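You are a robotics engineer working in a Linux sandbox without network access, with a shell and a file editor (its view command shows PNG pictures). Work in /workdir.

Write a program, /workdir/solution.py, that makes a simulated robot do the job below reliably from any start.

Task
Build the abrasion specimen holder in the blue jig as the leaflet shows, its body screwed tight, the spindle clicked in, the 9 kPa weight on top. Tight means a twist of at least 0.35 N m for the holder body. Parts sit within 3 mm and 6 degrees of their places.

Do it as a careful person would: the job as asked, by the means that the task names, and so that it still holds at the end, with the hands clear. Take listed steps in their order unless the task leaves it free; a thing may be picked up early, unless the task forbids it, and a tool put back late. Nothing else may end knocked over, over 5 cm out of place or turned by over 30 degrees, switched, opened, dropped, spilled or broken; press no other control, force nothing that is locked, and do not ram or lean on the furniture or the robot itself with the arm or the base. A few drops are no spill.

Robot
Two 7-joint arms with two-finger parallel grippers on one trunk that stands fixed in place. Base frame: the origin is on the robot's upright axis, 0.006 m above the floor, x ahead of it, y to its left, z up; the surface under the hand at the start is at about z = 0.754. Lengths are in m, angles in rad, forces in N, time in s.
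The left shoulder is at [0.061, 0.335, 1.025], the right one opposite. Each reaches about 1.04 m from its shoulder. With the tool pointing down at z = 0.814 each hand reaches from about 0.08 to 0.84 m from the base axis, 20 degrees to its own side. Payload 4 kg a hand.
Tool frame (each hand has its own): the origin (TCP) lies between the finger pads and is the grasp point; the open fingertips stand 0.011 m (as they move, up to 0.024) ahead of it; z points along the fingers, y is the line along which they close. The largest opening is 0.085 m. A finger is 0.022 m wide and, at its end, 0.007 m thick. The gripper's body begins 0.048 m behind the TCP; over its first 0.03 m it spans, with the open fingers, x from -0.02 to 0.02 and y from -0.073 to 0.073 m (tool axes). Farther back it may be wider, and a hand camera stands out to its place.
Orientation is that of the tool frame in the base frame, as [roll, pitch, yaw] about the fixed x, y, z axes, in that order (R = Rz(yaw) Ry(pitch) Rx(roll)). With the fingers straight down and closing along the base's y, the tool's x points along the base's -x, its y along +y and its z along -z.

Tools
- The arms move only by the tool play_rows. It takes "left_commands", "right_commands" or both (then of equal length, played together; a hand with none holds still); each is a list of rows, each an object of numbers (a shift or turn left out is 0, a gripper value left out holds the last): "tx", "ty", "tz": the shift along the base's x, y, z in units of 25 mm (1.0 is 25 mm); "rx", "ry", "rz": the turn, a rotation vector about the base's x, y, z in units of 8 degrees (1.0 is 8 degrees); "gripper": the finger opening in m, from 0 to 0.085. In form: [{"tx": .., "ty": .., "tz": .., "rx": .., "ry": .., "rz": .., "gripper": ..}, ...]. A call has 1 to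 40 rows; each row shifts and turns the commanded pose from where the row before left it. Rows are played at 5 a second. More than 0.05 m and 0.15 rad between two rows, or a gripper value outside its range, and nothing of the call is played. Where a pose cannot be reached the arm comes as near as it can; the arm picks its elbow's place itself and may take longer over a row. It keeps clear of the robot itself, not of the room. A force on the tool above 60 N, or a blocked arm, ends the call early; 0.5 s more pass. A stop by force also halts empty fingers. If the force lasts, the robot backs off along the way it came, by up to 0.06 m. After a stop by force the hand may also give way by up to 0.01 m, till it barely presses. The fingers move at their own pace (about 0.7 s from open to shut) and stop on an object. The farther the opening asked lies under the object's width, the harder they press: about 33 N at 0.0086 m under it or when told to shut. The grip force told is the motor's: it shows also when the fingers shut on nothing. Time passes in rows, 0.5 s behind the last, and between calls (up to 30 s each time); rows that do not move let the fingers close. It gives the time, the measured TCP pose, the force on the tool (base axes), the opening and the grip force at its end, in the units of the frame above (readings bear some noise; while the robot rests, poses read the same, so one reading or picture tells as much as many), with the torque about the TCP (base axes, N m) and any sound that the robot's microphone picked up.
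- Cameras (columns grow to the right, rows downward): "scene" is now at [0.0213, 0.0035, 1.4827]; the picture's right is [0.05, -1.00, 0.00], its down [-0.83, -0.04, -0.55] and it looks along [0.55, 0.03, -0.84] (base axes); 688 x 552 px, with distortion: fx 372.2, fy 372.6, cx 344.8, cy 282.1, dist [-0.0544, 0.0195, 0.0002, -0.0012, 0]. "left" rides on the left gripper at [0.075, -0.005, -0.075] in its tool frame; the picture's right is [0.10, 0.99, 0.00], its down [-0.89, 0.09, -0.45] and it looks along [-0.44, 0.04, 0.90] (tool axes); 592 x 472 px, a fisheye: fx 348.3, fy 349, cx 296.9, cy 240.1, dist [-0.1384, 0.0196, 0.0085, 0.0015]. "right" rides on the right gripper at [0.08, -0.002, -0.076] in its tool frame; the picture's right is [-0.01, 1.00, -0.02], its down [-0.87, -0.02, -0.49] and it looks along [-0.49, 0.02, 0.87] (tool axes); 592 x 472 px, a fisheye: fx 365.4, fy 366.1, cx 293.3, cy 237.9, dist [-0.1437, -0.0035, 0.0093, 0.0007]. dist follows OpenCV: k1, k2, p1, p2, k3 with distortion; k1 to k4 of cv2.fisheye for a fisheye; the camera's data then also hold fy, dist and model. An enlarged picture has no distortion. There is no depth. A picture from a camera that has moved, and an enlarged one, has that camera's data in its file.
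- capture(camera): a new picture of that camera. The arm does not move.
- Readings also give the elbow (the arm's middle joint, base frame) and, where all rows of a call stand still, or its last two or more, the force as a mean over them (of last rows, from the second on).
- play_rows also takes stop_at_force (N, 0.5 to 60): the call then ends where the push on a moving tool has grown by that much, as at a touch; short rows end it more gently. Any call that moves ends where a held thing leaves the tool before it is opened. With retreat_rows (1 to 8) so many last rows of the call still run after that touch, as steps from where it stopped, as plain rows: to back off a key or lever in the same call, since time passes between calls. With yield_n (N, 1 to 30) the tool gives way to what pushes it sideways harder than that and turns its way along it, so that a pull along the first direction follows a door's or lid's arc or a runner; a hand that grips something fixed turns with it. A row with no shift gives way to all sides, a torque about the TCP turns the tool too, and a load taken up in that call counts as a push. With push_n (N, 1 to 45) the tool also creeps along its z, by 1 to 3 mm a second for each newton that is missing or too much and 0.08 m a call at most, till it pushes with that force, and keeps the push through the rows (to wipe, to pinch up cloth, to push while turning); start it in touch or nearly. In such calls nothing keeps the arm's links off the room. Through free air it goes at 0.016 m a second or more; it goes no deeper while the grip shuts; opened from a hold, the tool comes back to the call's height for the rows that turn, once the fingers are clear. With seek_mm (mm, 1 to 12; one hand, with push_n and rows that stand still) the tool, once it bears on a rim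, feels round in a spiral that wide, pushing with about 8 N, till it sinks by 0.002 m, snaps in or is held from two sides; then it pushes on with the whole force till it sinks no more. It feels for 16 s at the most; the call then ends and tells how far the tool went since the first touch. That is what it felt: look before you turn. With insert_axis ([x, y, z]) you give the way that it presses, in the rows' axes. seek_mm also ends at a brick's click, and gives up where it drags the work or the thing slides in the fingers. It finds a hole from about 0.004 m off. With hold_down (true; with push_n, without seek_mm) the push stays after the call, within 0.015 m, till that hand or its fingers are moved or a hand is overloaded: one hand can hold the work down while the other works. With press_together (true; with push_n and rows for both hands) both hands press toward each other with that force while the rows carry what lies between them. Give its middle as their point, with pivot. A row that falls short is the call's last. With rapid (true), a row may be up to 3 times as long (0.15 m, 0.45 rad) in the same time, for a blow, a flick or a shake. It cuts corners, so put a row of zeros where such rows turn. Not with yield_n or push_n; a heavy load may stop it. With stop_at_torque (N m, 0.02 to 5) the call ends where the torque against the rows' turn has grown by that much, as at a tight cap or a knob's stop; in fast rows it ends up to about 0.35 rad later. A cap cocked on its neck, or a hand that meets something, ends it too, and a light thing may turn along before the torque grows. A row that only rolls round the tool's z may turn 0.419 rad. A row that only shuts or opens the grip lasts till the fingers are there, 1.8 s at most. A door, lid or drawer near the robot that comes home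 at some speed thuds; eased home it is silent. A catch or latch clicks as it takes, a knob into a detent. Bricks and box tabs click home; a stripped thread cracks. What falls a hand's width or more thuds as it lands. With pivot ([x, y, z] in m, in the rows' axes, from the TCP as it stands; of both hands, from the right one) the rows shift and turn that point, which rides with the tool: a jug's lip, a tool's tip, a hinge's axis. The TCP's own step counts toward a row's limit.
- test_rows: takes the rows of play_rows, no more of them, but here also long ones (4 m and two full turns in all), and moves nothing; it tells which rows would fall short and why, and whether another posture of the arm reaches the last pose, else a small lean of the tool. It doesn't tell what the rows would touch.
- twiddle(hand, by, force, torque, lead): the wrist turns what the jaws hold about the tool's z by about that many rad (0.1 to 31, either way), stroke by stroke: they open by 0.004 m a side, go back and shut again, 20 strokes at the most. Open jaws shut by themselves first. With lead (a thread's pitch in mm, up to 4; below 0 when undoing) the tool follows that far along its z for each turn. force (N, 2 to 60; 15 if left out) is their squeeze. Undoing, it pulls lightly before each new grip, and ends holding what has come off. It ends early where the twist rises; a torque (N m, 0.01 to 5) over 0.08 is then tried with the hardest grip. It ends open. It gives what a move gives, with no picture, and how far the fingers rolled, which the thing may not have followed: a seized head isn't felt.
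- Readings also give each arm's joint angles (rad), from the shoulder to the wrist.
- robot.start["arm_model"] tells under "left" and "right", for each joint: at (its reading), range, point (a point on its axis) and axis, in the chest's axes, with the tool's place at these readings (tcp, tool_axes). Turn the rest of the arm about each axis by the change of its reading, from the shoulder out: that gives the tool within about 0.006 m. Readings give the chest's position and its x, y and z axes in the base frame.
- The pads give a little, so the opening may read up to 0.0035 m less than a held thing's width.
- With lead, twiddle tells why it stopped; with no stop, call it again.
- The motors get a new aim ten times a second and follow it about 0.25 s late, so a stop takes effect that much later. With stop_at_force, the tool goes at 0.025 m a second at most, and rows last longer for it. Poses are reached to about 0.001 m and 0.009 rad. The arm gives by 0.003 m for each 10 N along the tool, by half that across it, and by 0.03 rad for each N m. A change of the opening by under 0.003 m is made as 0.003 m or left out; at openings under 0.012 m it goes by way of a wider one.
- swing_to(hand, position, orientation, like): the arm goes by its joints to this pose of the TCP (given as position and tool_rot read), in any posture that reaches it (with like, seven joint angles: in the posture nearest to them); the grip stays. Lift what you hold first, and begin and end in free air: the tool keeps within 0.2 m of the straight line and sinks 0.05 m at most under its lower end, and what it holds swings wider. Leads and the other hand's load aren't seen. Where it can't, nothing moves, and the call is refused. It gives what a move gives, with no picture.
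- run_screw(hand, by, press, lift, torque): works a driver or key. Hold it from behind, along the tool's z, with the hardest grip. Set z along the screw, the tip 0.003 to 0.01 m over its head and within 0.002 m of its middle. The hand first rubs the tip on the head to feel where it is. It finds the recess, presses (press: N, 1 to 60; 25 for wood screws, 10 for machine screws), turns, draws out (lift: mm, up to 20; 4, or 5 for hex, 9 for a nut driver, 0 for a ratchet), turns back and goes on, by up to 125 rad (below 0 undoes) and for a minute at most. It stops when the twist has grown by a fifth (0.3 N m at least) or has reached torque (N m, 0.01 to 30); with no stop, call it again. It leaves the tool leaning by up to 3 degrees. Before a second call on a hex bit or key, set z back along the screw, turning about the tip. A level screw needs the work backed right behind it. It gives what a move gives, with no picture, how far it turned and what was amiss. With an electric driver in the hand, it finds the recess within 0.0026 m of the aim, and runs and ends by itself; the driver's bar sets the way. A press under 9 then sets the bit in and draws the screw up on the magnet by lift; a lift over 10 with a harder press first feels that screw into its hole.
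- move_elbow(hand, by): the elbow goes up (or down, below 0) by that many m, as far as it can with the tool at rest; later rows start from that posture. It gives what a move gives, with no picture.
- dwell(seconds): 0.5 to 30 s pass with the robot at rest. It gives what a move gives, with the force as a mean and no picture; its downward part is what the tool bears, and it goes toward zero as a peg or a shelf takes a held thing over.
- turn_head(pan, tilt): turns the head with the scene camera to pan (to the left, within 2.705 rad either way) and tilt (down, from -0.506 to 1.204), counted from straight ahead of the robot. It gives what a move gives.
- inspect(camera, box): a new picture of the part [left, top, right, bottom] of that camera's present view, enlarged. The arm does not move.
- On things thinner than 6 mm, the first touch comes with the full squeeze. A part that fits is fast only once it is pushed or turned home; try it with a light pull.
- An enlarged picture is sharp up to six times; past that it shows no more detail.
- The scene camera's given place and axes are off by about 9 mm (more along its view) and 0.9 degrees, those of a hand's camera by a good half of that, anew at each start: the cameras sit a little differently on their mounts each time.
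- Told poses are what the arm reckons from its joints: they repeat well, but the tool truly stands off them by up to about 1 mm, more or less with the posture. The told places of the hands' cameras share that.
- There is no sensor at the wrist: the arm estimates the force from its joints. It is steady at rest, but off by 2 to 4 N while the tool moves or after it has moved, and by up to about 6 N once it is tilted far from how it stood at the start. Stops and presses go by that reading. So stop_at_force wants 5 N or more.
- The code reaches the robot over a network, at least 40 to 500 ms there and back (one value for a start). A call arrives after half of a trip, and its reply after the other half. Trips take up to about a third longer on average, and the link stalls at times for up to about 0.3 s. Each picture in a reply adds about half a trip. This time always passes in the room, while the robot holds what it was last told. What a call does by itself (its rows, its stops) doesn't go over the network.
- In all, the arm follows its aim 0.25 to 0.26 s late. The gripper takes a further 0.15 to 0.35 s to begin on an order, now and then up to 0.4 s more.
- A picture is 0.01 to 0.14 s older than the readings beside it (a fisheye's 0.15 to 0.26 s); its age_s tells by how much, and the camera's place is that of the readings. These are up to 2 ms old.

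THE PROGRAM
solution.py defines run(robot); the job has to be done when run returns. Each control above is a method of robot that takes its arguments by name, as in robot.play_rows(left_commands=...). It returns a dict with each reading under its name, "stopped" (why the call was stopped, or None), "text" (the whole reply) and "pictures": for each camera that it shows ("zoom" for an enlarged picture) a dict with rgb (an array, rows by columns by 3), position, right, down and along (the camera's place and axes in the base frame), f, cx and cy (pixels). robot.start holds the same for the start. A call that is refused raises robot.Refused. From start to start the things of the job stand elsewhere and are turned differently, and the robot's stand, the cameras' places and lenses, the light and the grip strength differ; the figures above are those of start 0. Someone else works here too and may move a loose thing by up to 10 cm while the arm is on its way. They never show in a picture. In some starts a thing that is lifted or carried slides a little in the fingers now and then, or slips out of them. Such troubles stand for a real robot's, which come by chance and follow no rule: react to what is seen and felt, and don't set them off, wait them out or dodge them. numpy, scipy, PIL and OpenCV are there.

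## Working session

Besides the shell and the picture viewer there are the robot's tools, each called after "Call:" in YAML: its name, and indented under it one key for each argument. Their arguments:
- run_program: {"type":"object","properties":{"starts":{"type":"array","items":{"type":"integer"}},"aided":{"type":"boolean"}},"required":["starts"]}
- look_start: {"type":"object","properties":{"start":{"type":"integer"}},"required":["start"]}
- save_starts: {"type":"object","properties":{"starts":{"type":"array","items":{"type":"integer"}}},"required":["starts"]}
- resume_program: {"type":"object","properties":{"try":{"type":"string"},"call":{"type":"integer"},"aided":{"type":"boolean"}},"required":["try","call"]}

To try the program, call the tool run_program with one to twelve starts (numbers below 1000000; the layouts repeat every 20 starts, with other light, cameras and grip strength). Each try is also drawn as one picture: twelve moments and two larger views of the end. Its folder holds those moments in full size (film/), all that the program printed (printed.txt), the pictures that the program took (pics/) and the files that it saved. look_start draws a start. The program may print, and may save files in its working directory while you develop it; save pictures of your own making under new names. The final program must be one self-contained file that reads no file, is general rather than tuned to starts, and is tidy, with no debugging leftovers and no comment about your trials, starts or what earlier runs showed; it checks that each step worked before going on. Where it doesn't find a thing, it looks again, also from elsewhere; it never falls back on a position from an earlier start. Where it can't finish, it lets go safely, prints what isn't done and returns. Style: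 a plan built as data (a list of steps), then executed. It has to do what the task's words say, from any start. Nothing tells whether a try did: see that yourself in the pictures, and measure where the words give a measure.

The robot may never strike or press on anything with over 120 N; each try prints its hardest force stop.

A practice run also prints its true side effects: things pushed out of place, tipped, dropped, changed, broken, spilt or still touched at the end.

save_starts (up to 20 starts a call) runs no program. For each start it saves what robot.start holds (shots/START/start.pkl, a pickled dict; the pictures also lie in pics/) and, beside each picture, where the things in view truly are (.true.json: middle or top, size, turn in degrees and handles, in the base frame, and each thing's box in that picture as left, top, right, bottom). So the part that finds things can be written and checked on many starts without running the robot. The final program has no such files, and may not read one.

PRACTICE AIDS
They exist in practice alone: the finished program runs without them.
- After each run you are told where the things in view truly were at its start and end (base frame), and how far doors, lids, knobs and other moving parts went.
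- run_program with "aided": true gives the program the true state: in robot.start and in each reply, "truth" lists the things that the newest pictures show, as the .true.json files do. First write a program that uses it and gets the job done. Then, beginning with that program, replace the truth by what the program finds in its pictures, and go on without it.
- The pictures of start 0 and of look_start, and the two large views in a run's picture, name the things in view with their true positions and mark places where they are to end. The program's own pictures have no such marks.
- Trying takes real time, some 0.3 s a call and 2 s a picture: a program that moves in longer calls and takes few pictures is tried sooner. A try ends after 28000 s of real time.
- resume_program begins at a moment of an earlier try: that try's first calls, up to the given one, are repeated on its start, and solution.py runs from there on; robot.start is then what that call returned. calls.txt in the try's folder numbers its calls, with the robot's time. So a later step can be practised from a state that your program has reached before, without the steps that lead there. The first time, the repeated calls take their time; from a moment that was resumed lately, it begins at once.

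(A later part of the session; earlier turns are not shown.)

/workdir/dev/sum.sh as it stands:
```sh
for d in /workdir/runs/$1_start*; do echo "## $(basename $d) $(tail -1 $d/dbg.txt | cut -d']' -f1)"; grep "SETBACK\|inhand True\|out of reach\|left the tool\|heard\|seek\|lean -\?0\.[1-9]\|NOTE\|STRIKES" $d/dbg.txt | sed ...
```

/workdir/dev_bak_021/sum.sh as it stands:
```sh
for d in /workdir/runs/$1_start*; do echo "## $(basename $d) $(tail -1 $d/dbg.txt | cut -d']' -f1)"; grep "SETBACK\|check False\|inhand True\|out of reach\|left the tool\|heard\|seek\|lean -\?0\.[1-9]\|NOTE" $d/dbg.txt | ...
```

Call:
run_program:
  starts: [20,21,22,23]
  aided: true

```text
start 20: the program ran to its end; ended at 1284 s after 992 calls; force stops 0; side effects: none; picture: runs/023_start20/film.png
truly, at the start (base frame, m): clamp ring middle [0.434, 0.087, 0.763], turned 32.0 degrees; cloth specimen middle [0.583, 0.218, 0.78], turned -99.0 degrees; foam disc middle [0.594, 0.285, 0.781], turned -99.0 degrees; brass insert middle [0.384, 0.18, 0.768], turned -34.0 degrees; thin loading weight middle [0.607, -0.146, 0.765], turned -100.0 degrees; holder body middle [0.513, -0.147, 0.775], turned -165.0 degrees; holder spindle middle [0.575, 0.166, 0.824], turned -99.0 degrees; disc stand middle [0.585, 0.23, 0.77], turned -99.0 degrees; thick loading weight middle [0.537, -0.243, 0.77], turned -66.0 degrees; small spray bottle middle [0.673, 0.444, 0.874], turned 84.0 degrees; label middle [0.444, 0.554, 0.834], turned -80.0 degrees; label feeder middle [0.489, 0.562, 0.794], turned -80.0 degrees
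truly, at the end (base frame, m): clamp ring middle [0.568, 0.037, 0.774], turned 40.0 degrees; cloth specimen middle [0.568, 0.037, 0.769], turned -114.0 degrees; foam disc middle [0.568, 0.037, 0.771], turned -104.0 degrees; brass insert middle [0.568, 0.036, 0.786], turned -20.0 degrees; thin loading weight middle [0.607, -0.146, 0.765], turned -100.0 degrees; holder body middle [0.458, 0.049, 0.776], turned -90.0 degrees; holder spindle middle [0.575, 0.166, 0.824], turned -99.0 degrees; label middle [0.444, 0.554, 0.834], turned -80.0 degrees; label feeder middle [0.489, 0.562, 0.794], turned -80.0 degrees; small spray bottle middle [0.673, 0.444, 0.874], turned 84.0 degrees
truly, parts that move: blue mailer tuck flap turns from 90 (shut) to 0 (open) degrees: -0 at the start, -0 to -0 on the way, -0 at the end
While trying to seat the clamp ring in the jig: stopped in row 3 (left hand): the held thing left the tool; the commanded pose is now the measured one.
While trying to lay the foam disc on the cloth: the foam disc is not seen between the fingers.
While trying to lay the foam disc on the cloth: the foam disc is not seen between the fingers.
While trying to set the brass insert on the foam: the brass insert is not seen between the fingers.
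While trying to set the holder body on the ring: the holder body is not seen between the fingers.
While trying to set the holder body on the ring: the holder body is nowhere to be seen.
While trying to set the holder body on the ring: the holder body is nowhere to be seen.
While trying to set the holder body on the ring: the holder body is not where it was seen.
While trying to set the holder body on the ring: the holder body is not where it was seen.
While trying to set the holder body on the ring: the holder body is not where it was seen.
While trying to set the holder body on the ring: the holder body is not where it was seen.
While trying to set the holder body on the ring: the holder body is nowhere to be seen.
Not done: set the holder body on the ring; screw the holder body tight; stand the spindle in the body; click the spindle home; put the 9 kPa weight on the spindle.

start 21: the program ran to its end; ended at 1034 s after 609 calls; force stops 0; side effects: none; picture: runs/023_start21/film.png
truly, at the start (base frame, m): clamp ring middle [0.603, -0.068, 0.699], turned -11.0 degrees; cloth specimen middle [0.49, 0.122, 0.715], turned -85.0 degrees; foam disc middle [0.485, 0.183, 0.716], turned -85.0 degrees; brass insert middle [0.494, -0.222, 0.703], turned -42.0 degrees; thin loading weight middle [0.427, -0.06, 0.701], turned 118.0 degrees; holder body middle [0.392, 0.211, 0.71], turned 109.0 degrees; holder spindle middle [0.51, 0.064, 0.755], turned -109.0 degrees; reagent jar middle [0.656, 0.118, 0.753], turned -123.0 degrees; disc stand middle [0.489, 0.133, 0.705], turned -85.0 degrees; leaflet middle [0.802, -0.182, 0.819], turned -112.0 degrees; label middle [0.56, 0.423, 0.763], turned -101.0 degrees; label feeder middle [0.601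, 0.415, 0.726], turned -101.0 degrees; thick loading weight middle [0.35, -0.326, 0.705], turned -70.0 degrees; blue mailer right inner wall middle [0.591, 0.576, 0.691], turned to 0.0 degrees (shut 90.0, open 0.0)
truly, at the end (base frame, m): clamp ring middle [0.494, -0.095, 0.709], turned 18.0 degrees; thin loading weight middle [0.494, -0.095, 0.82], turned 98.0 degrees; holder body middle [0.494, -0.095, 0.731], turned -149.0 degrees; holder spindle middle [0.494, -0.095, 0.79], turned -112.0 degrees; label middle [0.56, 0.423, 0.763], turned -101.0 degrees; thick loading weight middle [0.35, -0.326, 0.705], turned -70.0 degrees; label feeder middle [0.601, 0.415, 0.726], turned -101.0 degrees; blue mailer right front ear middle [0.52, 0.657, 0.691], turned to -0.0 degrees (shut 90.0, open 0.0); blue mailer right inner wall middle [0.591, 0.576, 0.691], turned to 0.0 degrees (shut 90.0, open 0.0); blue mailer right wall top middle [0.595, 0.607, 0.691], turned to 0.0 degrees (shut 90.0, open 0.0); blue mailer right outer wall middle [0.598, 0.639, 0.691], turned to -0.0 degrees (shut 90.0, open 0.0)
truly, parts that move: blue mailer right inner wall turns from 90 (shut) to 0 (open) degrees: 0 at the start, 0 to 0 on the way, 0 at the end; blue mailer right front ear turns from 90 (shut) to 0 (open) degrees: -0 at the start, -0 to -0 on the way, -0 at the end; blue mailer right wall top turns from 90 (shut) to 0 (open) degrees: 0 at the start, 0 to 0 on the way, 0 at the end; blue mailer right outer wall turns from 90 (shut) to 0 (open) degrees: -0 at the start, -0 to -0 on the way, -0 at the end
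While trying to lay the cloth specimen in the ring: the cloth specimen is not seen between the fingers.
While trying to set the brass insert on the foam: the brass insert is not where it was seen.
While trying to set the brass insert on the foam: the brass insert does not go down into its place.
While trying to stand the spindle in the body: the spindle is not seen between the fingers.
The holder is built.

start 22: the program ran to its end; ended at 1309 s after 770 calls; force stops 0; side effects: none; picture: runs/023_start22/film.png
truly, at the start (base frame, m): clamp ring middle [0.257, 0.02, 0.835], turned 139.0 degrees; cloth specimen middle [0.447, 0.183, 0.852], turned -79.0 degrees; foam disc middle [0.434, 0.245, 0.853], turned -79.0 degrees; brass insert middle [0.297, -0.084, 0.839], turned -25.0 degrees; thin loading weight middle [0.407, -0.152, 0.837], turned -60.0 degrees; holder body middle [0.344, 0.289, 0.846], turned -141.0 degrees; holder spindle middle [0.437, 0.114, 0.892], turned 10.0 degrees; disc stand middle [0.444, 0.194, 0.842], turned -79.0 degrees; thick loading weight middle [0.301, -0.278, 0.842], turned -60.0 degrees; lab beaker middle [0.47, -0.375, 0.876], turned 148.0 degrees; leaflet middle [0.721, -0.028, 0.967], turned -98.0 degrees; label middle [0.499, 0.532, 0.905], turned -100.0 degrees; label feeder middle [0.544, 0.524, 0.865], turned -100.0 degrees
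truly, at the end (base frame, m): clamp ring middle [0.437, -0.027, 0.846], turned 140.0 degrees; brass insert middle [0.437, -0.027, 0.858], turned -38.0 degrees; thin loading weight middle [0.407, -0.152, 0.837], turned -60.0 degrees; holder body middle [0.437, -0.027, 0.868], turned -100.0 degrees; holder spindle middle [0.462, 0.035, 0.842], turned 6.0 degrees; label middle [0.499, 0.532, 0.905], turned -100.0 degrees; lab beaker middle [0.47, -0.375, 0.876], turned 148.0 degrees; label feeder middle [0.544, 0.524, 0.865], turned -100.0 degrees; lab bottle middle [0.777, 0.36, 0.901], turned -156.0 degrees; thick loading weight middle [0.301, -0.278, 0.842], turned -60.0 degrees; disc stand middle [0.444, 0.194, 0.842], turned -79.0 degrees
While trying to seat the clamp ring in the jig: the clamp ring is not seen between the fingers.
While trying to stand the spindle in the body: stopped in row 6 (left hand): the held thing left the tool; the commanded pose is now the measured one.
While trying to stand the spindle in the body: the spindle is nowhere to be seen.
While trying to stand the spindle in the body: the spindle is nowhere to be seen.
While trying to stand the spindle in the body: the spindle is nowhere to be seen.
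While trying to stand the spindle in the body: the spindle is nowhere to be seen.
While trying to stand the spindle in the body: the spindle is not where it was seen.
While trying to stand the spindle in the body: the spindle is not where it was seen.
While trying to stand the spindle in the body: stopped in row 4 (right hand): the force on the tool changed by as much as was asked; the commanded pose now lies on the row's line, as far along as the tool got.
Not done: stand the spindle in the body; click the spindle home; put the 9 kPa weight on the spindle.

start 23: the program ran to its end; ended at 1050 s after 650 calls; force stops 0; side effects: none; picture: runs/023_start23/film.png
truly, at the start (base frame, m): clamp ring middle [0.518, 0.033, 0.703], turned -66.0 degrees; cloth specimen middle [0.625, 0.107, 0.718], turned -108.0 degrees; foam disc middle [0.645, 0.17, 0.719], turned -108.0 degrees; brass insert middle [0.368, -0.268, 0.707], turned -12.0 degrees; thin loading weight middle [0.432, -0.163, 0.704], turned -125.0 degrees; holder body middle [0.503, -0.258, 0.713], turned 96.0 degrees; holder spindle middle [0.609, 0.057, 0.76], turned -108.0 degrees; label middle [0.513, 0.398, 0.767], turned -89.0 degrees; thick loading weight middle [0.471, -0.345, 0.71], turned -115.0 degrees; label feeder middle [0.555, 0.399, 0.731], turned -89.0 degrees; disc stand middle [0.629, 0.119, 0.709], turned -108.0 degrees; conical flask middle [0.671, -0.357, 0.765], turned 27.0 degrees; blue mailer right lid wing middle [0.53, 0.506, 0.696], turned to 0.0 degrees (shut 90.0, open 0.0); reagent jar middle [0.836, 0.351, 0.757], turned -34.0 degrees; blue mailer right back ear middle [0.456, 0.542, 0.696], turned to 0.0 degrees (shut 90.0, open 0.0);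 blue mailer right inner wall middle [0.349, 0.524, 0.696], turned to 0.0 degrees (shut 90.0, open 0.0)
truly, at the end (base frame, m): clamp ring middle [0.556, -0.097, 0.712], turned -89.0 degrees; thin loading weight middle [0.556, -0.097, 0.817], turned -123.0 degrees; holder body middle [0.556, -0.097, 0.733], turned -122.0 degrees; holder spindle middle [0.556, -0.097, 0.788], turned -88.0 degrees; label middle [0.513, 0.398, 0.767], turned -89.0 degrees; blue mailer right inner wall middle [0.349, 0.524, 0.696], turned to 0.0 degrees (shut 90.0, open 0.0); blue mailer right wall top middle [0.366, 0.551, 0.696], turned to 0.0 degrees (shut 90.0, open 0.0); thick loading weight middle [0.471, -0.345, 0.71], turned -115.0 degrees; label feeder middle [0.555, 0.399, 0.731], turned -89.0 degrees; blue mailer right outer wall middle [0.383, 0.578, 0.696], turned to -0.0 degrees (shut 90.0, open 0.0); blue mailer right back ear middle [0.456, 0.542, 0.696], turned to 0.0 degrees (shut 90.0, open 0.0); blue mailer right lid wing middle [0.53, 0.506, 0.696], turned to 0.0 degrees (shut 90.0, open 0.0); blue mailer right front ear middle [0.321, 0.629, 0.696], turned to -0.0 degrees (shut 90.0, open 0.0)
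truly, parts that move: blue mailer right lid wing turns from 90 (shut) to 0 (open) degrees: 0 at the start, 0 to 0 on the way, 0 at the end; blue mailer right back ear turns from 90 (shut) to 0 (open) degrees: 0 at the start, 0 to 0 on the way, 0 at the end; blue mailer right inner wall turns from 90 (shut) to 0 (open) degrees: 0 at the start, 0 to 0 on the way, 0 at the end; blue mailer right wall top turns from 90 (shut) to 0 (open) degrees: 0 at the start, 0 to 0 on the way, 0 at the end; blue mailer right outer wall turns from 90 (shut) to 0 (open) degrees: -0 at the start, -0 to -0 on the way, -0 at the end; blue mailer right front ear turns from 90 (shut) to 0 (open) degrees: -0 at the start, -0 to -0 on the way, -0 at the end; blue mailer tuck flap turns from 90 (shut) to 0 (open) degrees: -0 at the start, -0 to -0 on the way, -0 at the end; blue mailer lid turns from 90 (shut) to 0 (open) degrees: -0 at the start, -0 to -0 on the way, -0 at the end
While trying to set the brass insert on the foam: the brass insert is not seen between the fingers.
While trying to set the holder body on the ring: the holder body is not seen between the fingers.
While trying to stand the spindle in the body: the spindle is not seen between the fingers.
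While trying to stand the spindle in the body: stopped in row 4 (right hand): the held thing left the tool; the commanded pose is now the measured one.
The holder is built.
```

```bash
cd /workdir; sh dev/sum.sh 023 22 130
```

```text
## 023_start20 [989 t1273 c392 r1622
[113 t155]   call {} [stopped in row 3 (left hand): the held thing left the tool]
[113 t155] SETBACK stopped in row 3 (left hand): the held thing left the tool; the commanded pose is now the measured one [set_in,
[192 t267] NOTE offset cloth 4
[225 t309] NOTE dropped foam from 72 [0.574, 0.092, 0.767] tilt 20 over table 3
[229 t313] SETBACK the foam is not seen  [lay_in, line_up, line_up, see_in_hand]
[281 t345] grasp left roll -0.78 lean -0.29 awk 0.25 [STRIKES jig]
[286 t369] grasp left roll -1.24 lean -0.77 awk 0.68 
[297 t389] SETBACK the foam is not seen  [lay_in, fetch, see_in_hand]
[316 t425] grasp left roll -1.49 lean -0.51 awk 0.62 
[323 t440] grasp left roll -0.96 lean -0.28 awk 0.27 [STRIKES jig]
[377 t517] NOTE dropped insert from 40 [0.518, 0.073, 0.778] tilt 0 over table 10
[379 t518] SETBACK the insert is not seen  [set_in, lower, line_up, line_up, see_in_hand]
[465 t633] NOTE dropped body from 55 [0.458, 0.049, 0.776] tilt 122 over table -19
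[468 t637] SETBACK the body is not seen  [set_in, lower, line_up, line_up, see_in_hand]
[540 t668] SETBACK the body is nowhere to be seen [set_in, fetch, find]
[610 t755] SETBACK the body is nowhere to be seen [set_in, fetch, find]
[685 t914] SETBACK the body is not where it was seen [set_in, fetch, measure]
[751 t946] grasp left roll -0.10 lean 0.90 awk 1.50 
[758 t1007] SETBACK the body is not where it was seen [set_in, fetch, measure]
[830 t1038] grasp left roll -0.11 lean 0.90 awk 1.54 
[837 t1100] SETBACK the body is not where it was seen [set_in, fetch, measure]
[907 t1174] SETBACK the body is not where it was seen [set_in, fetch, measure]
## 023_start21 [606 t1023 c68 r1357
[149 t239] NOTE dropped cloth from 57 [0.493, -0.032, 0.697] tilt 20 over table -1
[153 t244] SETBACK the cloth is not seen  [lay_in, line_up, line_up, see_in_hand]
[195 t269] grasp right roll -2.36 lean -0.31 awk 0.29 
[200 t294] grasp right roll -2.36 lean -0.33 awk 0.32 
[272 t405] NOTE offset foam 5
[288 t427] SETBACK the insert is not where it was seen [set_in, fetch, measure]
[335 t508]   call {push_n: 10, seek_mm: 3, insert_axis: [0, 0, -1]} [the right tool went since the first touch: [-0.0016, 0.0013, 
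[346 t541]   call {push_n: 10, seek_mm: 3, insert_axis: [0, 0, -1]} [the right tool went since the first touch: [0.0001, -0.0026, 
[352 t568]   call {push_n: 10, seek_mm: 3, insert_axis: [0, 0, -1]} [the right tool went since the first touch: [0.001, -0.0014, -
[353 t570] SETBACK the insert does not go down into its place [set_in, lower]
[434 t719]   call {push_n: 10, seek_mm: 3, insert_axis: [0, 0, -1]} [the left tool went since the first touch: [-0.0003, 0.0002, 0
[514 t877] NOTE dropped spindle from 32 [0.504, 0.004, 0.742] tilt 0 over table 0
[517 t881] SETBACK the spindle is not seen  [set_in, lower, line_up, line_up, see_in_hand]
[574 t967]   call {push_n: 30, insert_axis: [0, 0, -1]} [heard: snap]
## 023_start22 [767 t1298 c2250 r3575
[115 t156] NOTE dropped ring from 32 [0.346, -0.015, 0.835] tilt 0 over table -1
[117 t158] SETBACK the ring is not seen  [set_in, lower, line_up, line_up, see_in_hand]
[368 t514]   call {} [stopped in row 6 (left hand): the held thing left the tool]
[368 t514] SETBACK stopped in row 6 (left hand): the held thing left the tool; the commanded pose is now the measured one [set_in,
[433 t543] SETBACK the spindle is nowhere to be seen [set_in, fetch, find]
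[501 t679] SETBACK the spindle is nowhere to be seen [set_in, fetch, find]
[567 t814] SETBACK the spindle is nowhere to be seen [set_in, fetch, find]
[633 t948] SETBACK the spindle is nowhere to be seen [set_in, fetch, find]
[693 t1081] grasp right roll -1.56 lean 0.90 awk 1.91 [STRIKES jig, STRIKES ring, STRIKES cloth, STRIKES foam, STRIKES insert, STR
[700 t1165] SETBACK the spindle is not where it was seen [set_in, fetch, measure]
[718 t1200] grasp right roll 1.63 lean -0.75 awk 2.87 [STRIKES jig, STRIKES ring, STRIKES cloth, STRIKES foam, STRIKES insert, STR
[725 t1214] SETBACK the spindle is not where it was seen [set_in, fetch, measure]
[743 t1253] grasp right roll -1.79 lean 0.90 awk 7.58 [STRIKES jig, STRIKES ring, STRIKES body]
[750 t1264] grasp right roll -1.80 lean 1.05 awk 1.86 [STRIKES ring, STRIKES body]
[756 t1278] SETBACK stopped in row 4 (right hand): the force on the tool changed by as much as was asked; the commanded pose now l
## 023_start23 [647 t1042 c273 r1390
[219 t323] NOTE dropped insert from 38 [0.492, -0.138, 0.712] tilt 17 over table -3
[222 t326] SETBACK the insert is not seen  [set_in, lower, line_up, line_up, see_in_hand]
[309 t476]   call {push_n: 10, seek_mm: 3, insert_axis: [0, 0, -1]} [the right tool went since the first touch: [-0.0015, -0.0005,
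[338 t522] NOTE dropped body from 54 [0.591, -0.168, 0.718] tilt 12 over table -2
[340 t524] SETBACK the body is not seen  [set_in, lower, line_up, line_up, see_in_hand]
[466 t750] NOTE dropped spindle from 37 [0.62, -0.009, 0.703] tilt 88 over table -7
[469 t754] SETBACK the spindle is not seen  [set_in, lower, line_up, line_up, see_in_hand]
[524 t779] grasp right roll 1.81 lean -0.75 awk 2.93 
[531 t848] grasp right roll 1.74 lean -0.90 awk 1.64 
[542 t868]   call {} [stopped in row 4 (right hand): the held thing left the tool]
[542 t868] SETBACK stopped in row 4 (right hand): the held thing left the tool; the commanded pose is now the measured one [set_in
[559 t895] grasp right roll -1.38 lean 0.90 awk 1.83 
[566 t908] grasp right roll 1.81 lean -0.75 awk 2.93 
[599 t971]   call {push_n: 30, insert_axis: [0, 0, -1]} [heard: snap]
```

```bash
cd /workdir && wc -l dev/*.py && cat dev/mk.sh
```

```text
  179 dev/a_geo.py
  303 dev/b_model.py
   41 dev/base0.py
  188 dev/c_find.py
  273 dev/d_arm.py
  266 dev/e_bench.py
    4 dev/ed.py
   22 dev/env.py
  387 dev/f_steps.py
   56 dev/ld.py
   14 dev/mont.py
   12 dev/res.py
    6 dev/show.py
   81 dev/x_arm0.py
   39 dev/x_disc.py
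   56 dev/x_exp1.py
   19 dev/x_fault.py
   24 dev/x_jig0.py
   80 dev/z_dbg.py
 2050 total
cd /workdir; cat dev/a_geo.py dev/b_model.py dev/c_find.py dev/d_arm.py dev/e_bench.py dev/f_steps.py dev/z_dbg.py - > solution.py; python -m pyflakes solution.py 2>/dev/null | grep -v redefinition; python -c "import solution"
```

```bash
cd /workdir && cat dev/a_geo.py dev/b_model.py
```

```text
import itertools
from contextlib import suppress
from dataclasses import dataclass, replace
from functools import cached_property, lru_cache
from typing import Callable

import cv2
import numpy as np
from scipy import ndimage
from scipy.spatial.transform import Rotation

MM = 0.001
UP = np.array([0.0, 0.0, 1.0])


class Setback(Exception):
    """Something did not go as intended; the step may be tried again."""


# ---------------------------------------------------------------- geometry

def wrap(angle, period=2 * np.pi):
    return (angle + period / 2) % period - period / 2


def turn(vector):
    return Rotation.from_rotvec(vector).as_matrix()


def turn_between(start, end):
    return Rotation.from_matrix(end @ start.T).as_rotvec()


def unit(vectors):
    return vectors / (np.linalg.norm(vectors, axis=-1, keepdims=True) + 1e-12)


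def upright(axis):
    """The least turn that brings an axis upright."""
    return turn(unit(np.cross(axis, UP)) * np.arccos(np.clip(axis[2], -1, 1)))


def bearing(vector):
    return float(np.arctan2(vector[1], vector[0]))


def level(angle):
    return np.array([np.cos(angle), np.sin(angle), 0.0])


def circle(count):
    return np.array([level(angle) for angle in np.arange(count) * 2 * np.pi / count])


def at_height(point, z):
    return np.array([point[0], point[1], z])


def apart(a, b):
    return float(np.hypot(a[0] - b[0], a[1] - b[1]))


def tool_axes(heading, lean=0.0):
    """Fingers down with the camera towards heading, then leaned about the closing line."""
    return turn(UP * heading) @ np.diag([1.0, -1.0, -1.0]) @ turn([0.0, lean, 0.0])


class View:
    """A picture and its camera; mount corrects the told place (three shifts, three turns)."""

    def __init__(self, picture, mount=None, tool=None):
        self.data = picture
        self.rgb = np.asarray(picture["rgb"])
        self.mount = np.zeros(6) if mount is None else mount
        self.tool = tool
        self.edge_fields = {}
        self.masks = {}

    @cached_property
    def tones(self):
        return np.log(cv2.GaussianBlur(self.rgb.astype(np.float32), (0, 0), 0.9) + 30)

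    @cached_property
    def hues(self):
        """Per pixel: red over green, green over blue, and lightness."""
        red, green, blue = np.moveaxis(cv2.blur(self.tones, (3, 3)), -1, 0)
        return np.dstack([red - green, green - blue, (red + green + blue) / 3])

    def mask(self, colour):
        """Where the hues lie within the colour's bounds."""
        if colour not in self.masks:
            low, high = np.transpose(colour)
            self.masks[colour] = np.all((self.hues > low) & (self.hues < high), axis=-1)
        return self.masks[colour]

    @cached_property
    def burnt_out(self):
        return np.sum(self.rgb > 245, axis=-1) > 1

    @cached_property
    def grain(self):
        return max(2.0 * float(np.median(np.linalg.norm(np.gradient(self.tones, axis=0), axis=-1))), 0.008)

    def edge_field(self, blur):
        """Per pixel a complex number: its size tells how distinct an edge is, its angle twice the edge's normal."""
        if blur not in self.edge_fields:
            down, right = np.gradient(cv2.GaussianBlur(self.tones, (0, 0), blur * 0.8), axis=(0, 1))
            doubled = np.sum((right + 1j * down)**2, axis=-1)
            self.edge_fields[blur] = doubled / (abs(doubled) + (1.5 * self.grain)**2 / blur)
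        return self.edge_fields[blur]

    def camera(self):
        axes = np.array([self.data["right"], self.data["down"], self.data["along"]]).T
        return np.asarray(self.data["position"]) + axes @ self.mount[:3], axes @ turn(self.mount[3:])

    def project(self, points):
        eye, axes = self.camera()
        x, y, z = np.moveaxis((np.asarray(points) - eye) @ axes, -1, 0)
        k = self.data.get("dist")
        if self.data.get("model") == "fisheye":
            r = np.hypot(x, y) + 1e-12
            t = np.minimum(np.arctan2(r, z), 1.35)
            gain = t * (1 + k[0] * t**2 + k[1] * t**4 + k[2] * t**6 + k[3] * t**8) / r
            a, b = x * gain, y * gain
        else:
            a, b = x / np.maximum(z, 1e-3), y / np.maximum(z, 1e-3)
            if k is not None:
                r2 = a * a + b * b
                gain = 1 + k[0] * r2 + k[1] * r2**2 + k[4] * r2**3
                a, b = (a * gain + 2 * k[2] * a * b + k[3] * (r2 + 2 * a * a),
                        b * gain + k[2] * (r2 + 2 * b * b) + 2 * k[3] * a * b)
        return np.stack([self.data["f"] * a + self.data["cx"],
                         self.data.get("fy", self.data["f"]) * b + self.data["cy"]], axis=-1)

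    def rays(self, pixels):
        d = self.data
        lens = np.array([[d["f"], 0, d["cx"]], [0, d.get("fy", d["f"]), d["cy"]], [0, 0, 1]], float)
        pixels = np.asarray(pixels, float).reshape(-1, 1, 2)
        undo = cv2.fisheye.undistortPoints if d.get("model") == "fisheye" else cv2.undistortPoints
        flat = undo(pixels, lens, np.asarray(d.get("dist", np.zeros(4)), float)).reshape(-1, 2)
        return unit(np.c_[flat, np.ones(len(flat))] @ self.camera()[1].T)

    def on_plane(self, pixels, z):
        eye, rays = self.camera()[0], self.rays(pixels)
        return eye + rays * ((z - eye[2]) / np.minimum(rays[:, 2:], -1e-3))

    def pixels_per_metre(self, point):
        eye, axes = self.camera()
        return self.data["f"] / max((point - eye) @ axes[:, 2], 0.02)

    def holds(self, pixels, margin=0.0):
        size = np.array(self.rgb.shape[1::-1]) - 1
        return np.all((pixels >= margin) & (pixels <= size - margin), axis=-1)

    def pick(self, image, pixels):
        """The values of a picture-sized array at the pixels; zero outside it."""
        inside = self.holds(pixels)
        index = np.rint(pixels * inside[..., None]).astype(int)
        values = image[index[..., 1], index[..., 0]]
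        values[~inside] = 0
        return values

    def sample(self, image, points):
        return self.pick(image, self.project(points))


def plane_grid(centre, half, pitch):
    steps = np.arange(-round(half / pitch), round(half / pitch) + 1) * pitch
    x, y = np.meshgrid(steps, steps, indexing="ij")
    return np.stack([x, y, np.zeros_like(x)], axis=-1) + centre


def crossing(eyes, rays):
    """The point nearest to several rays, and its largest distance from them."""
    across = [np.eye(3) - np.outer(ray, ray) for ray in rays]
    point = np.linalg.lstsq(sum(across), sum(a @ e for a, e in zip(across, eyes)), rcond=None)[0]
    return point, max(np.linalg.norm(a @ (point - e)) for a, e in zip(across, eyes))


# ---------------------------------------------------------------- shapes (nominal sizes in mm)

@dataclass(frozen=True)
class Slab:
    """A round or many-sided layer of a part, with an optional bore and chamfers at its top."""
    outer: float
    low: float
    high: float
    inner: float = 0.0
    bevel: float = 0.0
    lead_in: float = 0.0
    sides: int = 0
    bore_sides: int = 0
    aspect: float = 1.0

    def spread(self, x, y, sides):
        if not sides:
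            return np.hypot(x, y)
        angles = np.arange(sides // 2) * 2 * np.pi / sides
        return np.max([abs(x * np.cos(a) + y / self.aspect * np.sin(a)) for a in angles], axis=0)

    def contains(self, points):
        x, y, z = np.moveaxis(points, -1, 0)
        depth = self.high - z
        inside = (z > self.low) & (depth > 0)
        inside &= self.spread(x, y, self.sides) < self.outer - 0.15 - np.maximum(self.bevel - depth, 0)
        if self.inner:
            inside &= self.spread(x, y, self.bore_sides) > self.inner + 0.15 + np.maximum(self.lead_in - depth, 0)
        return inside

    def loops(self):
        outer = {(self.outer, self.low), (self.outer, self.high - self.bevel), (self.outer - self.bevel, self.high)}
        inner = {(self.inner, self.high - self.lead_in), (self.inner + self.lead_in, self.high)}
        has_rim = self.inner and self.sides == self.bore_sides
        return ([(*loop, self.sides) for loop in sorted(outer)]
                + [(*loop, self.bore_sides) for loop in sorted(inner) if has_rim])

    def loop_points(self, radius, z, sides):
        if not sides:
            outward = circle(int(24 + 2 * radius))
            return radius * outward + z * UP, np.cross(UP, outward)
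        outward = np.repeat(circle(sides), 16, axis=0)
        along = np.cross(UP, outward)
        shares = np.tile(np.linspace(-0.9, 0.9, 16), sides)[:, None] * np.tan(np.pi / sides)
        return radius * (outward + shares * along) * [1, self.aspect, 1] + z * UP, along

    def edges(self, eye):
        """Points and directions along the rims, and along the flanks as they show from the eye."""
        edges = [self.loop_points(*loop) for loop in self.loops()]
        distance = np.hypot(eye[0], eye[1])
        if not self.sides and self.high - self.low > 5 and distance > 1.2 * self.outer:
            heights = np.arange(self.low + 1, self.high - self.bevel - 0.5, 1.5)[:, None] * UP
            for side in (-1, 1):
                flank = self.outer * level(bearing(eye) + side * np.arccos(self.outer / distance))
                edges.append((flank + heights, np.tile(UP, (len(heights), 1))))
        return edges


@dataclass(frozen=True)
class Shape:
    """A part's name, the bounds of its hues (see View.hues), the match that proves it, and its layers."""
    name: str
    colour: tuple
    proof: float
    slabs: tuple

    @property
    def height(self):
        return max(slab.high for slab in self.slabs)

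    @property
    def radius(self):
        return max(slab.outer / (np.cos(np.pi / slab.sides) if slab.sides else 1) for slab in self.slabs)

    @cached_property
    def rims(self):
        return np.vstack([slab.loop_points(slab.outer, z, slab.sides)[0]
                          for slab in self.slabs for z in (slab.low, slab.high)])


BLUE = ((-1.4, -0.04), (-1.0, 0.05), (3.5, 5.7))
RED = ((0.3, 1.4), (-0.5, 0.5), (3.55, 5.5))
YELLOW = ((-0.15, 0.22), (0.2, 1.0), (3.9, 5.7))
BRASS = ((0.0, 0.45), (0.28, 1.4), (3.8, 5.6))
BLACK = ((-0.15, 0.15), (-0.22, 0.2), (3.3, 4.7))
STEEL = ((-0.17, 0.15), (-0.2, 0.22), (4.3, 5.7))
CHROME = ((-0.2, 0.2), (-0.2, 0.22), (3.9, 5.7))

JIG = Shape("jig", BLUE, 0.5, (
    Slab(49.3, -9, 0, sides=4, aspect=0.898), Slab(33, 0, 6.3, inner=25.5, lead_in=2, sides=6, bore_sides=6)))
RING = Shape("clamp ring", STEEL, 0.55, (
    Slab(25, 0, 7, inner=19.7, sides=6), Slab(19.7, 0, 2.8, inner=14.1), Slab(22.7, 7, 17.4, inner=19.7, lead_in=1.5)))
CLOTH = Shape("cloth specimen", RED, 0.55, (Slab(19, 0, 1.5),))
FOAM = Shape("foam disc", YELLOW, 0.68, (Slab(19, 0, 3),))
INSERT = Shape("brass insert", BRASS, 0.6, (Slab(18.5, 0, 3.3), Slab(7, 3.3, 25.6, bevel=1.3)))
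BODY = Shape("holder body", BLACK, 0.52, (Slab(27.9, 0, 14.8), Slab(12.5, 14.8, 39, inner=4.3, lead_in=1.2)))
SPINDLE = Shape("spindle", CHROME, 0.5, (
    Slab(4, 0, 14), Slab(7, 14, 16.6), Slab(4, 16.6, 66), Slab(8.8, 66, 69.3), Slab(4, 69.3, 101, bevel=1.5)))
WEIGHT = Shape("9 kPa weight", STEEL, 0.56, (Slab(27.8, 0, 21, inner=4.5, lead_in=1.5),))
THICK_WEIGHT = Shape("12 kPa weight", STEEL, 0.56, (Slab(27.8, 0, 30, inner=4.5, lead_in=1.5),))


@dataclass(frozen=True, eq=False)
class Thing:
    """A shape at a place: the middle of its foot, its axes, and its scale in width and in height."""
    shape: Shape
    foot: np.ndarray
    axes: np.ndarray
    wide: float
    tall: float
    match: float = 0.0

    @property
    def scale(self):
        return MM * np.array([self.wide, self.wide, self.tall])

    @property
    def radius(self):
        return self.shape.radius * self.wide * MM

    @property
    def proven(self):
        return self.match > self.shape.proof

    @property
    def tilt(self):
        return float(np.arccos(np.clip(self.axes[2, 2], -1, 1)))

    @property
    def yaw(self):
        return bearing(self.axes[:, 0])

    @property
    def middle(self):
        return self.on_axis(self.shape.height / 2)

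    @property
    def top(self):
        return self.on_axis(self.shape.height)

    def on_axis(self, height):
        return self.to_base(UP * height)

    def to_base(self, points):
        return self.foot + (points * self.scale) @ self.axes.T

    def to_own(self, points):
        return (points - self.foot) @ self.axes / self.scale

    def contains(self, points):
        own = self.to_own(points)
        inside = (own[..., 2] < self.shape.height) & (abs(own[..., 0]) < self.shape.radius)
        own = own[inside]
        inside[inside] = np.any([slab.contains(own) for slab in self.shape.slabs], axis=0)
        return inside

    def changed(self, by):
        """Shifted (three numbers), turned (three) and rescaled (two)."""
        return replace(self, foot=self.foot + by[:3], axes=turn(by[3:6]) @ self.axes,
                       wide=self.wide + by[6], tall=self.tall + by[7])

    def raised(self, by):
        return replace(self, foot=self.foot + UP * by)

    def turned(self, by, about):
        return replace(self, foot=about + turn(by) @ (self.foot - about), axes=turn(by) @ self.axes)

    def righted(self):
        return self.turned(turn_between(np.eye(3), upright(self.axes[:, 2])), self.middle)

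    def tipped(self, tilts):
        """The thing tipped about its middle by each of the tilts, to all sides."""
        reach = max(self.shape.radius, self.shape.height)
        return [self.turned(side * tilt, self.middle)
                for tilt in tilts for side in circle(int(4 + 0.4 * reach * min(tilt, 1.6)))]

    def hull(self):
        return self.to_base(self.shape.rims)

    def skin(self):
        """Some points on the top face of each layer."""
        return self.to_base(np.vstack([circle(5) * (2 * slab.outer + slab.inner) / 3 + UP * slab.high
                                       for slab in self.shape.slabs]))

    def seen_edges(self, view, hiders=()):
        """The edge points in sight (own frame), their pixels, and the directions across them in the picture."""
        eye = view.camera()[0]
        edges = [edge for slab in self.shape.slabs for edge in slab.edges(self.to_own(eye))]
        own, along = (np.vstack(column) for column in zip(*edges))
        points = self.to_base(own)
        pixels = view.project(points)
        seen = view.holds(pixels, 4) & in_sight(view, points, (self, *hiders))
        across = unit(view.project(self.to_base(own + 0.1 * along)) - pixels)[:, ::-1] * [1, -1]
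        return own[seen], pixels[seen], across[seen]


SIGHT_STEPS = np.r_[np.arange(0.5, 10, 0.7), np.arange(10, 130, 2.5)] * MM


def in_sight(view, points, hiders):
    """Which points are hidden neither by the hiders nor by the fingers of the hand that looks."""
    sight = points[:, None] + unit(view.camera()[0] - points)[:, None] * SIGHT_STEPS[:, None]
    return ~np.any([body.contains(sight) for body in (*hiders, view.tool) if body], axis=(0, 2))


# ---------------------------------------------------------------- fitting shapes to pictures

def nearest_edges(view, pixels, across, reach):
    """For each pixel, the offset across to the likeliest edge in the picture, and how distinct that is."""
    steps = np.arange(-np.ceil(reach) - 2, np.ceil(reach) + 3)
    beside = np.linspace(-3, 3, 5)[:, None] * (across[:, ::-1] * [-1, 1])[:, None, None]
    grid = (pixels[:, None, None] + steps[:, None, None] * across[:, None, None] + beside).astype(np.float32)
    strips = cv2.remap(view.tones, grid.reshape(len(pixels), -1, 2), None, cv2.INTER_LINEAR,
                       borderMode=cv2.BORDER_REPLICATE)
    profile = strips.reshape(*grid.shape[:3], 3).mean(axis=2)
    slope = np.linalg.norm(profile[:, 2:] - profile[:, :-2], axis=-1) / 2
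    before, here, after = slope[:, :-2], slope[:, 1:-1], slope[:, 2:]
    distinct = ((here >= before) & (here > after)) * here**2 / (here**2 + view.grain**2)
    best = np.arange(len(pixels)), np.argmax(distinct * here**0.25 * np.exp(-(steps[2:-2] / reach)**2), axis=1)
    bend = np.minimum(before[best] - 2 * here[best] + after[best], -1e-9)
    return steps[2:-2][best[1]] + np.clip(0.5 * (before[best] - after[best]) / bend, -1, 1), distinct[best]


def fit(guess, views, leeway, hiders=(), reaches=(2.5, 1.6, 1.0, 0.7, 0.5, 0.4), mount_leeway=np.zeros(6)):
    """Fit a thing to the edges in the views.

    The columns of leeway are the changes (see Thing.changed) that count as one standard deviation.
    With mount_leeway, the camera mount that the views share is corrected too, in place.
    """
    own_count = leeway.shape[1]
    shared = own_count + 6
    mount = views[0].mount
    first_mount = mount.copy()
    state = np.zeros(shared + 2 * len(views))
    thing, match = guess, 0.0
    for reach in reaches:
        slopes, misses, weights = [], [], []
        for index, view in enumerate(views):
            own, pixels, across = thing.seen_edges(view, hiders)
            if len(own) < 10:
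                return replace(guess, match=0.0)
            gain = view.pixels_per_metre(thing.middle) * MM
            slack = slice(shared + 2 * index, shared + 2 * index + 2)
            offsets, distinct = nearest_edges(view, pixels + state[slack] * VIEW_SLACK * gain, across,
                                              max(reach * gain, 1.5))
            moved = [view.project(thing.changed(0.01 * change).to_base(own)) for change in leeway.T]
            moved += [View(view.data, view.mount + 0.01 * change).project(thing.to_base(own))
                      for change in np.diag(mount_leeway)]
            slope = np.zeros((len(own), len(state)))
            slope[:, :shared] = np.sum((np.array(moved) - pixels) * across, axis=-1).T / (0.01 * gain)
            slope[:, slack] = across * VIEW_SLACK
            slopes.append(slope)
            misses.append(offsets / gain)
            weights.append(distinct)
        slope, miss, distinct = np.vstack(slopes), np.concatenate(misses), np.concatenate(weights)
        step = np.zeros(len(state))
        for _ in range(4):
            weight = distinct / (1 + ((miss - slope @ step) / (0.35 * reach))**2) / max(reach, 0.5)**2
            step = np.linalg.solve(slope.T * weight @ slope + np.eye(len(state)), slope.T @ (weight * miss) - state)
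        state += step
        thing = guess.changed(leeway @ state[:own_count])
        mount[:] = first_mount + mount_leeway * state[own_count:shared]
        match = float(np.mean(distinct * np.exp(-((miss - slope @ step) / (0.8 * reach))**2)))
    return replace(thing, match=match)


VIEW_SLACK = 0.25


def leeway(aside=0.0, up=0.0, tilt=0.0, yaw=0.0, wide=0.0, tall=0.0):
    return np.diag([aside * MM, aside * MM, up * MM, tilt, tilt, yaw, wide, tall])


def edge_evidence(view, pixels, across, blur):
    """How well edges show at these pixels in these directions, from 0 to 1; averaged over the last axis."""
    wanted = (across[..., 0] + 1j * across[..., 1])**2
    return np.mean((view.pick(view.edge_field(blur), pixels) * np.conj(wanted)).real, axis=-1)


def slide(guess, view, reach, hiders=(), yaws=(0.0,), pitch=0.8 * MM):
    """The guess, shifted level (and turned by one of the yaws) to where its colour and edges show best."""
    blur = max(1, round(0.5 * pitch * view.pixels_per_metre(guess.middle)))
    tries = [replace(guess, match=0.0)]
    for yaw in yaws:
        thing = replace(guess, axes=guess.axes @ turn(UP * yaw))
        own, _, across = thing.seen_edges(view, hiders)
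        shifts = plane_grid(np.zeros(3), reach, pitch).reshape(-1, 3)
        coloured = view.sample(view.mask(guess.shape.colour) | view.burnt_out, thing.skin() + shifts[:, None])
        shifts = shifts[coloured.mean(axis=1) > 0.35]
        if len(own) < 10 or not len(shifts):
            continue
        for count in (25, 200):
            some = np.linspace(0, len(own) - 1, count).astype(int)
            scores = edge_evidence(view, view.project(thing.to_base(own[some]) + shifts[:, None]), across[some], blur)
            shifts = shifts[np.argsort(-scores)[:100]]
        tries.append(replace(thing, foot=thing.foot + shifts[0], match=float(scores.max())))
    return best(tries)


def best(things):
    return max(things, key=lambda thing: thing.match)
```

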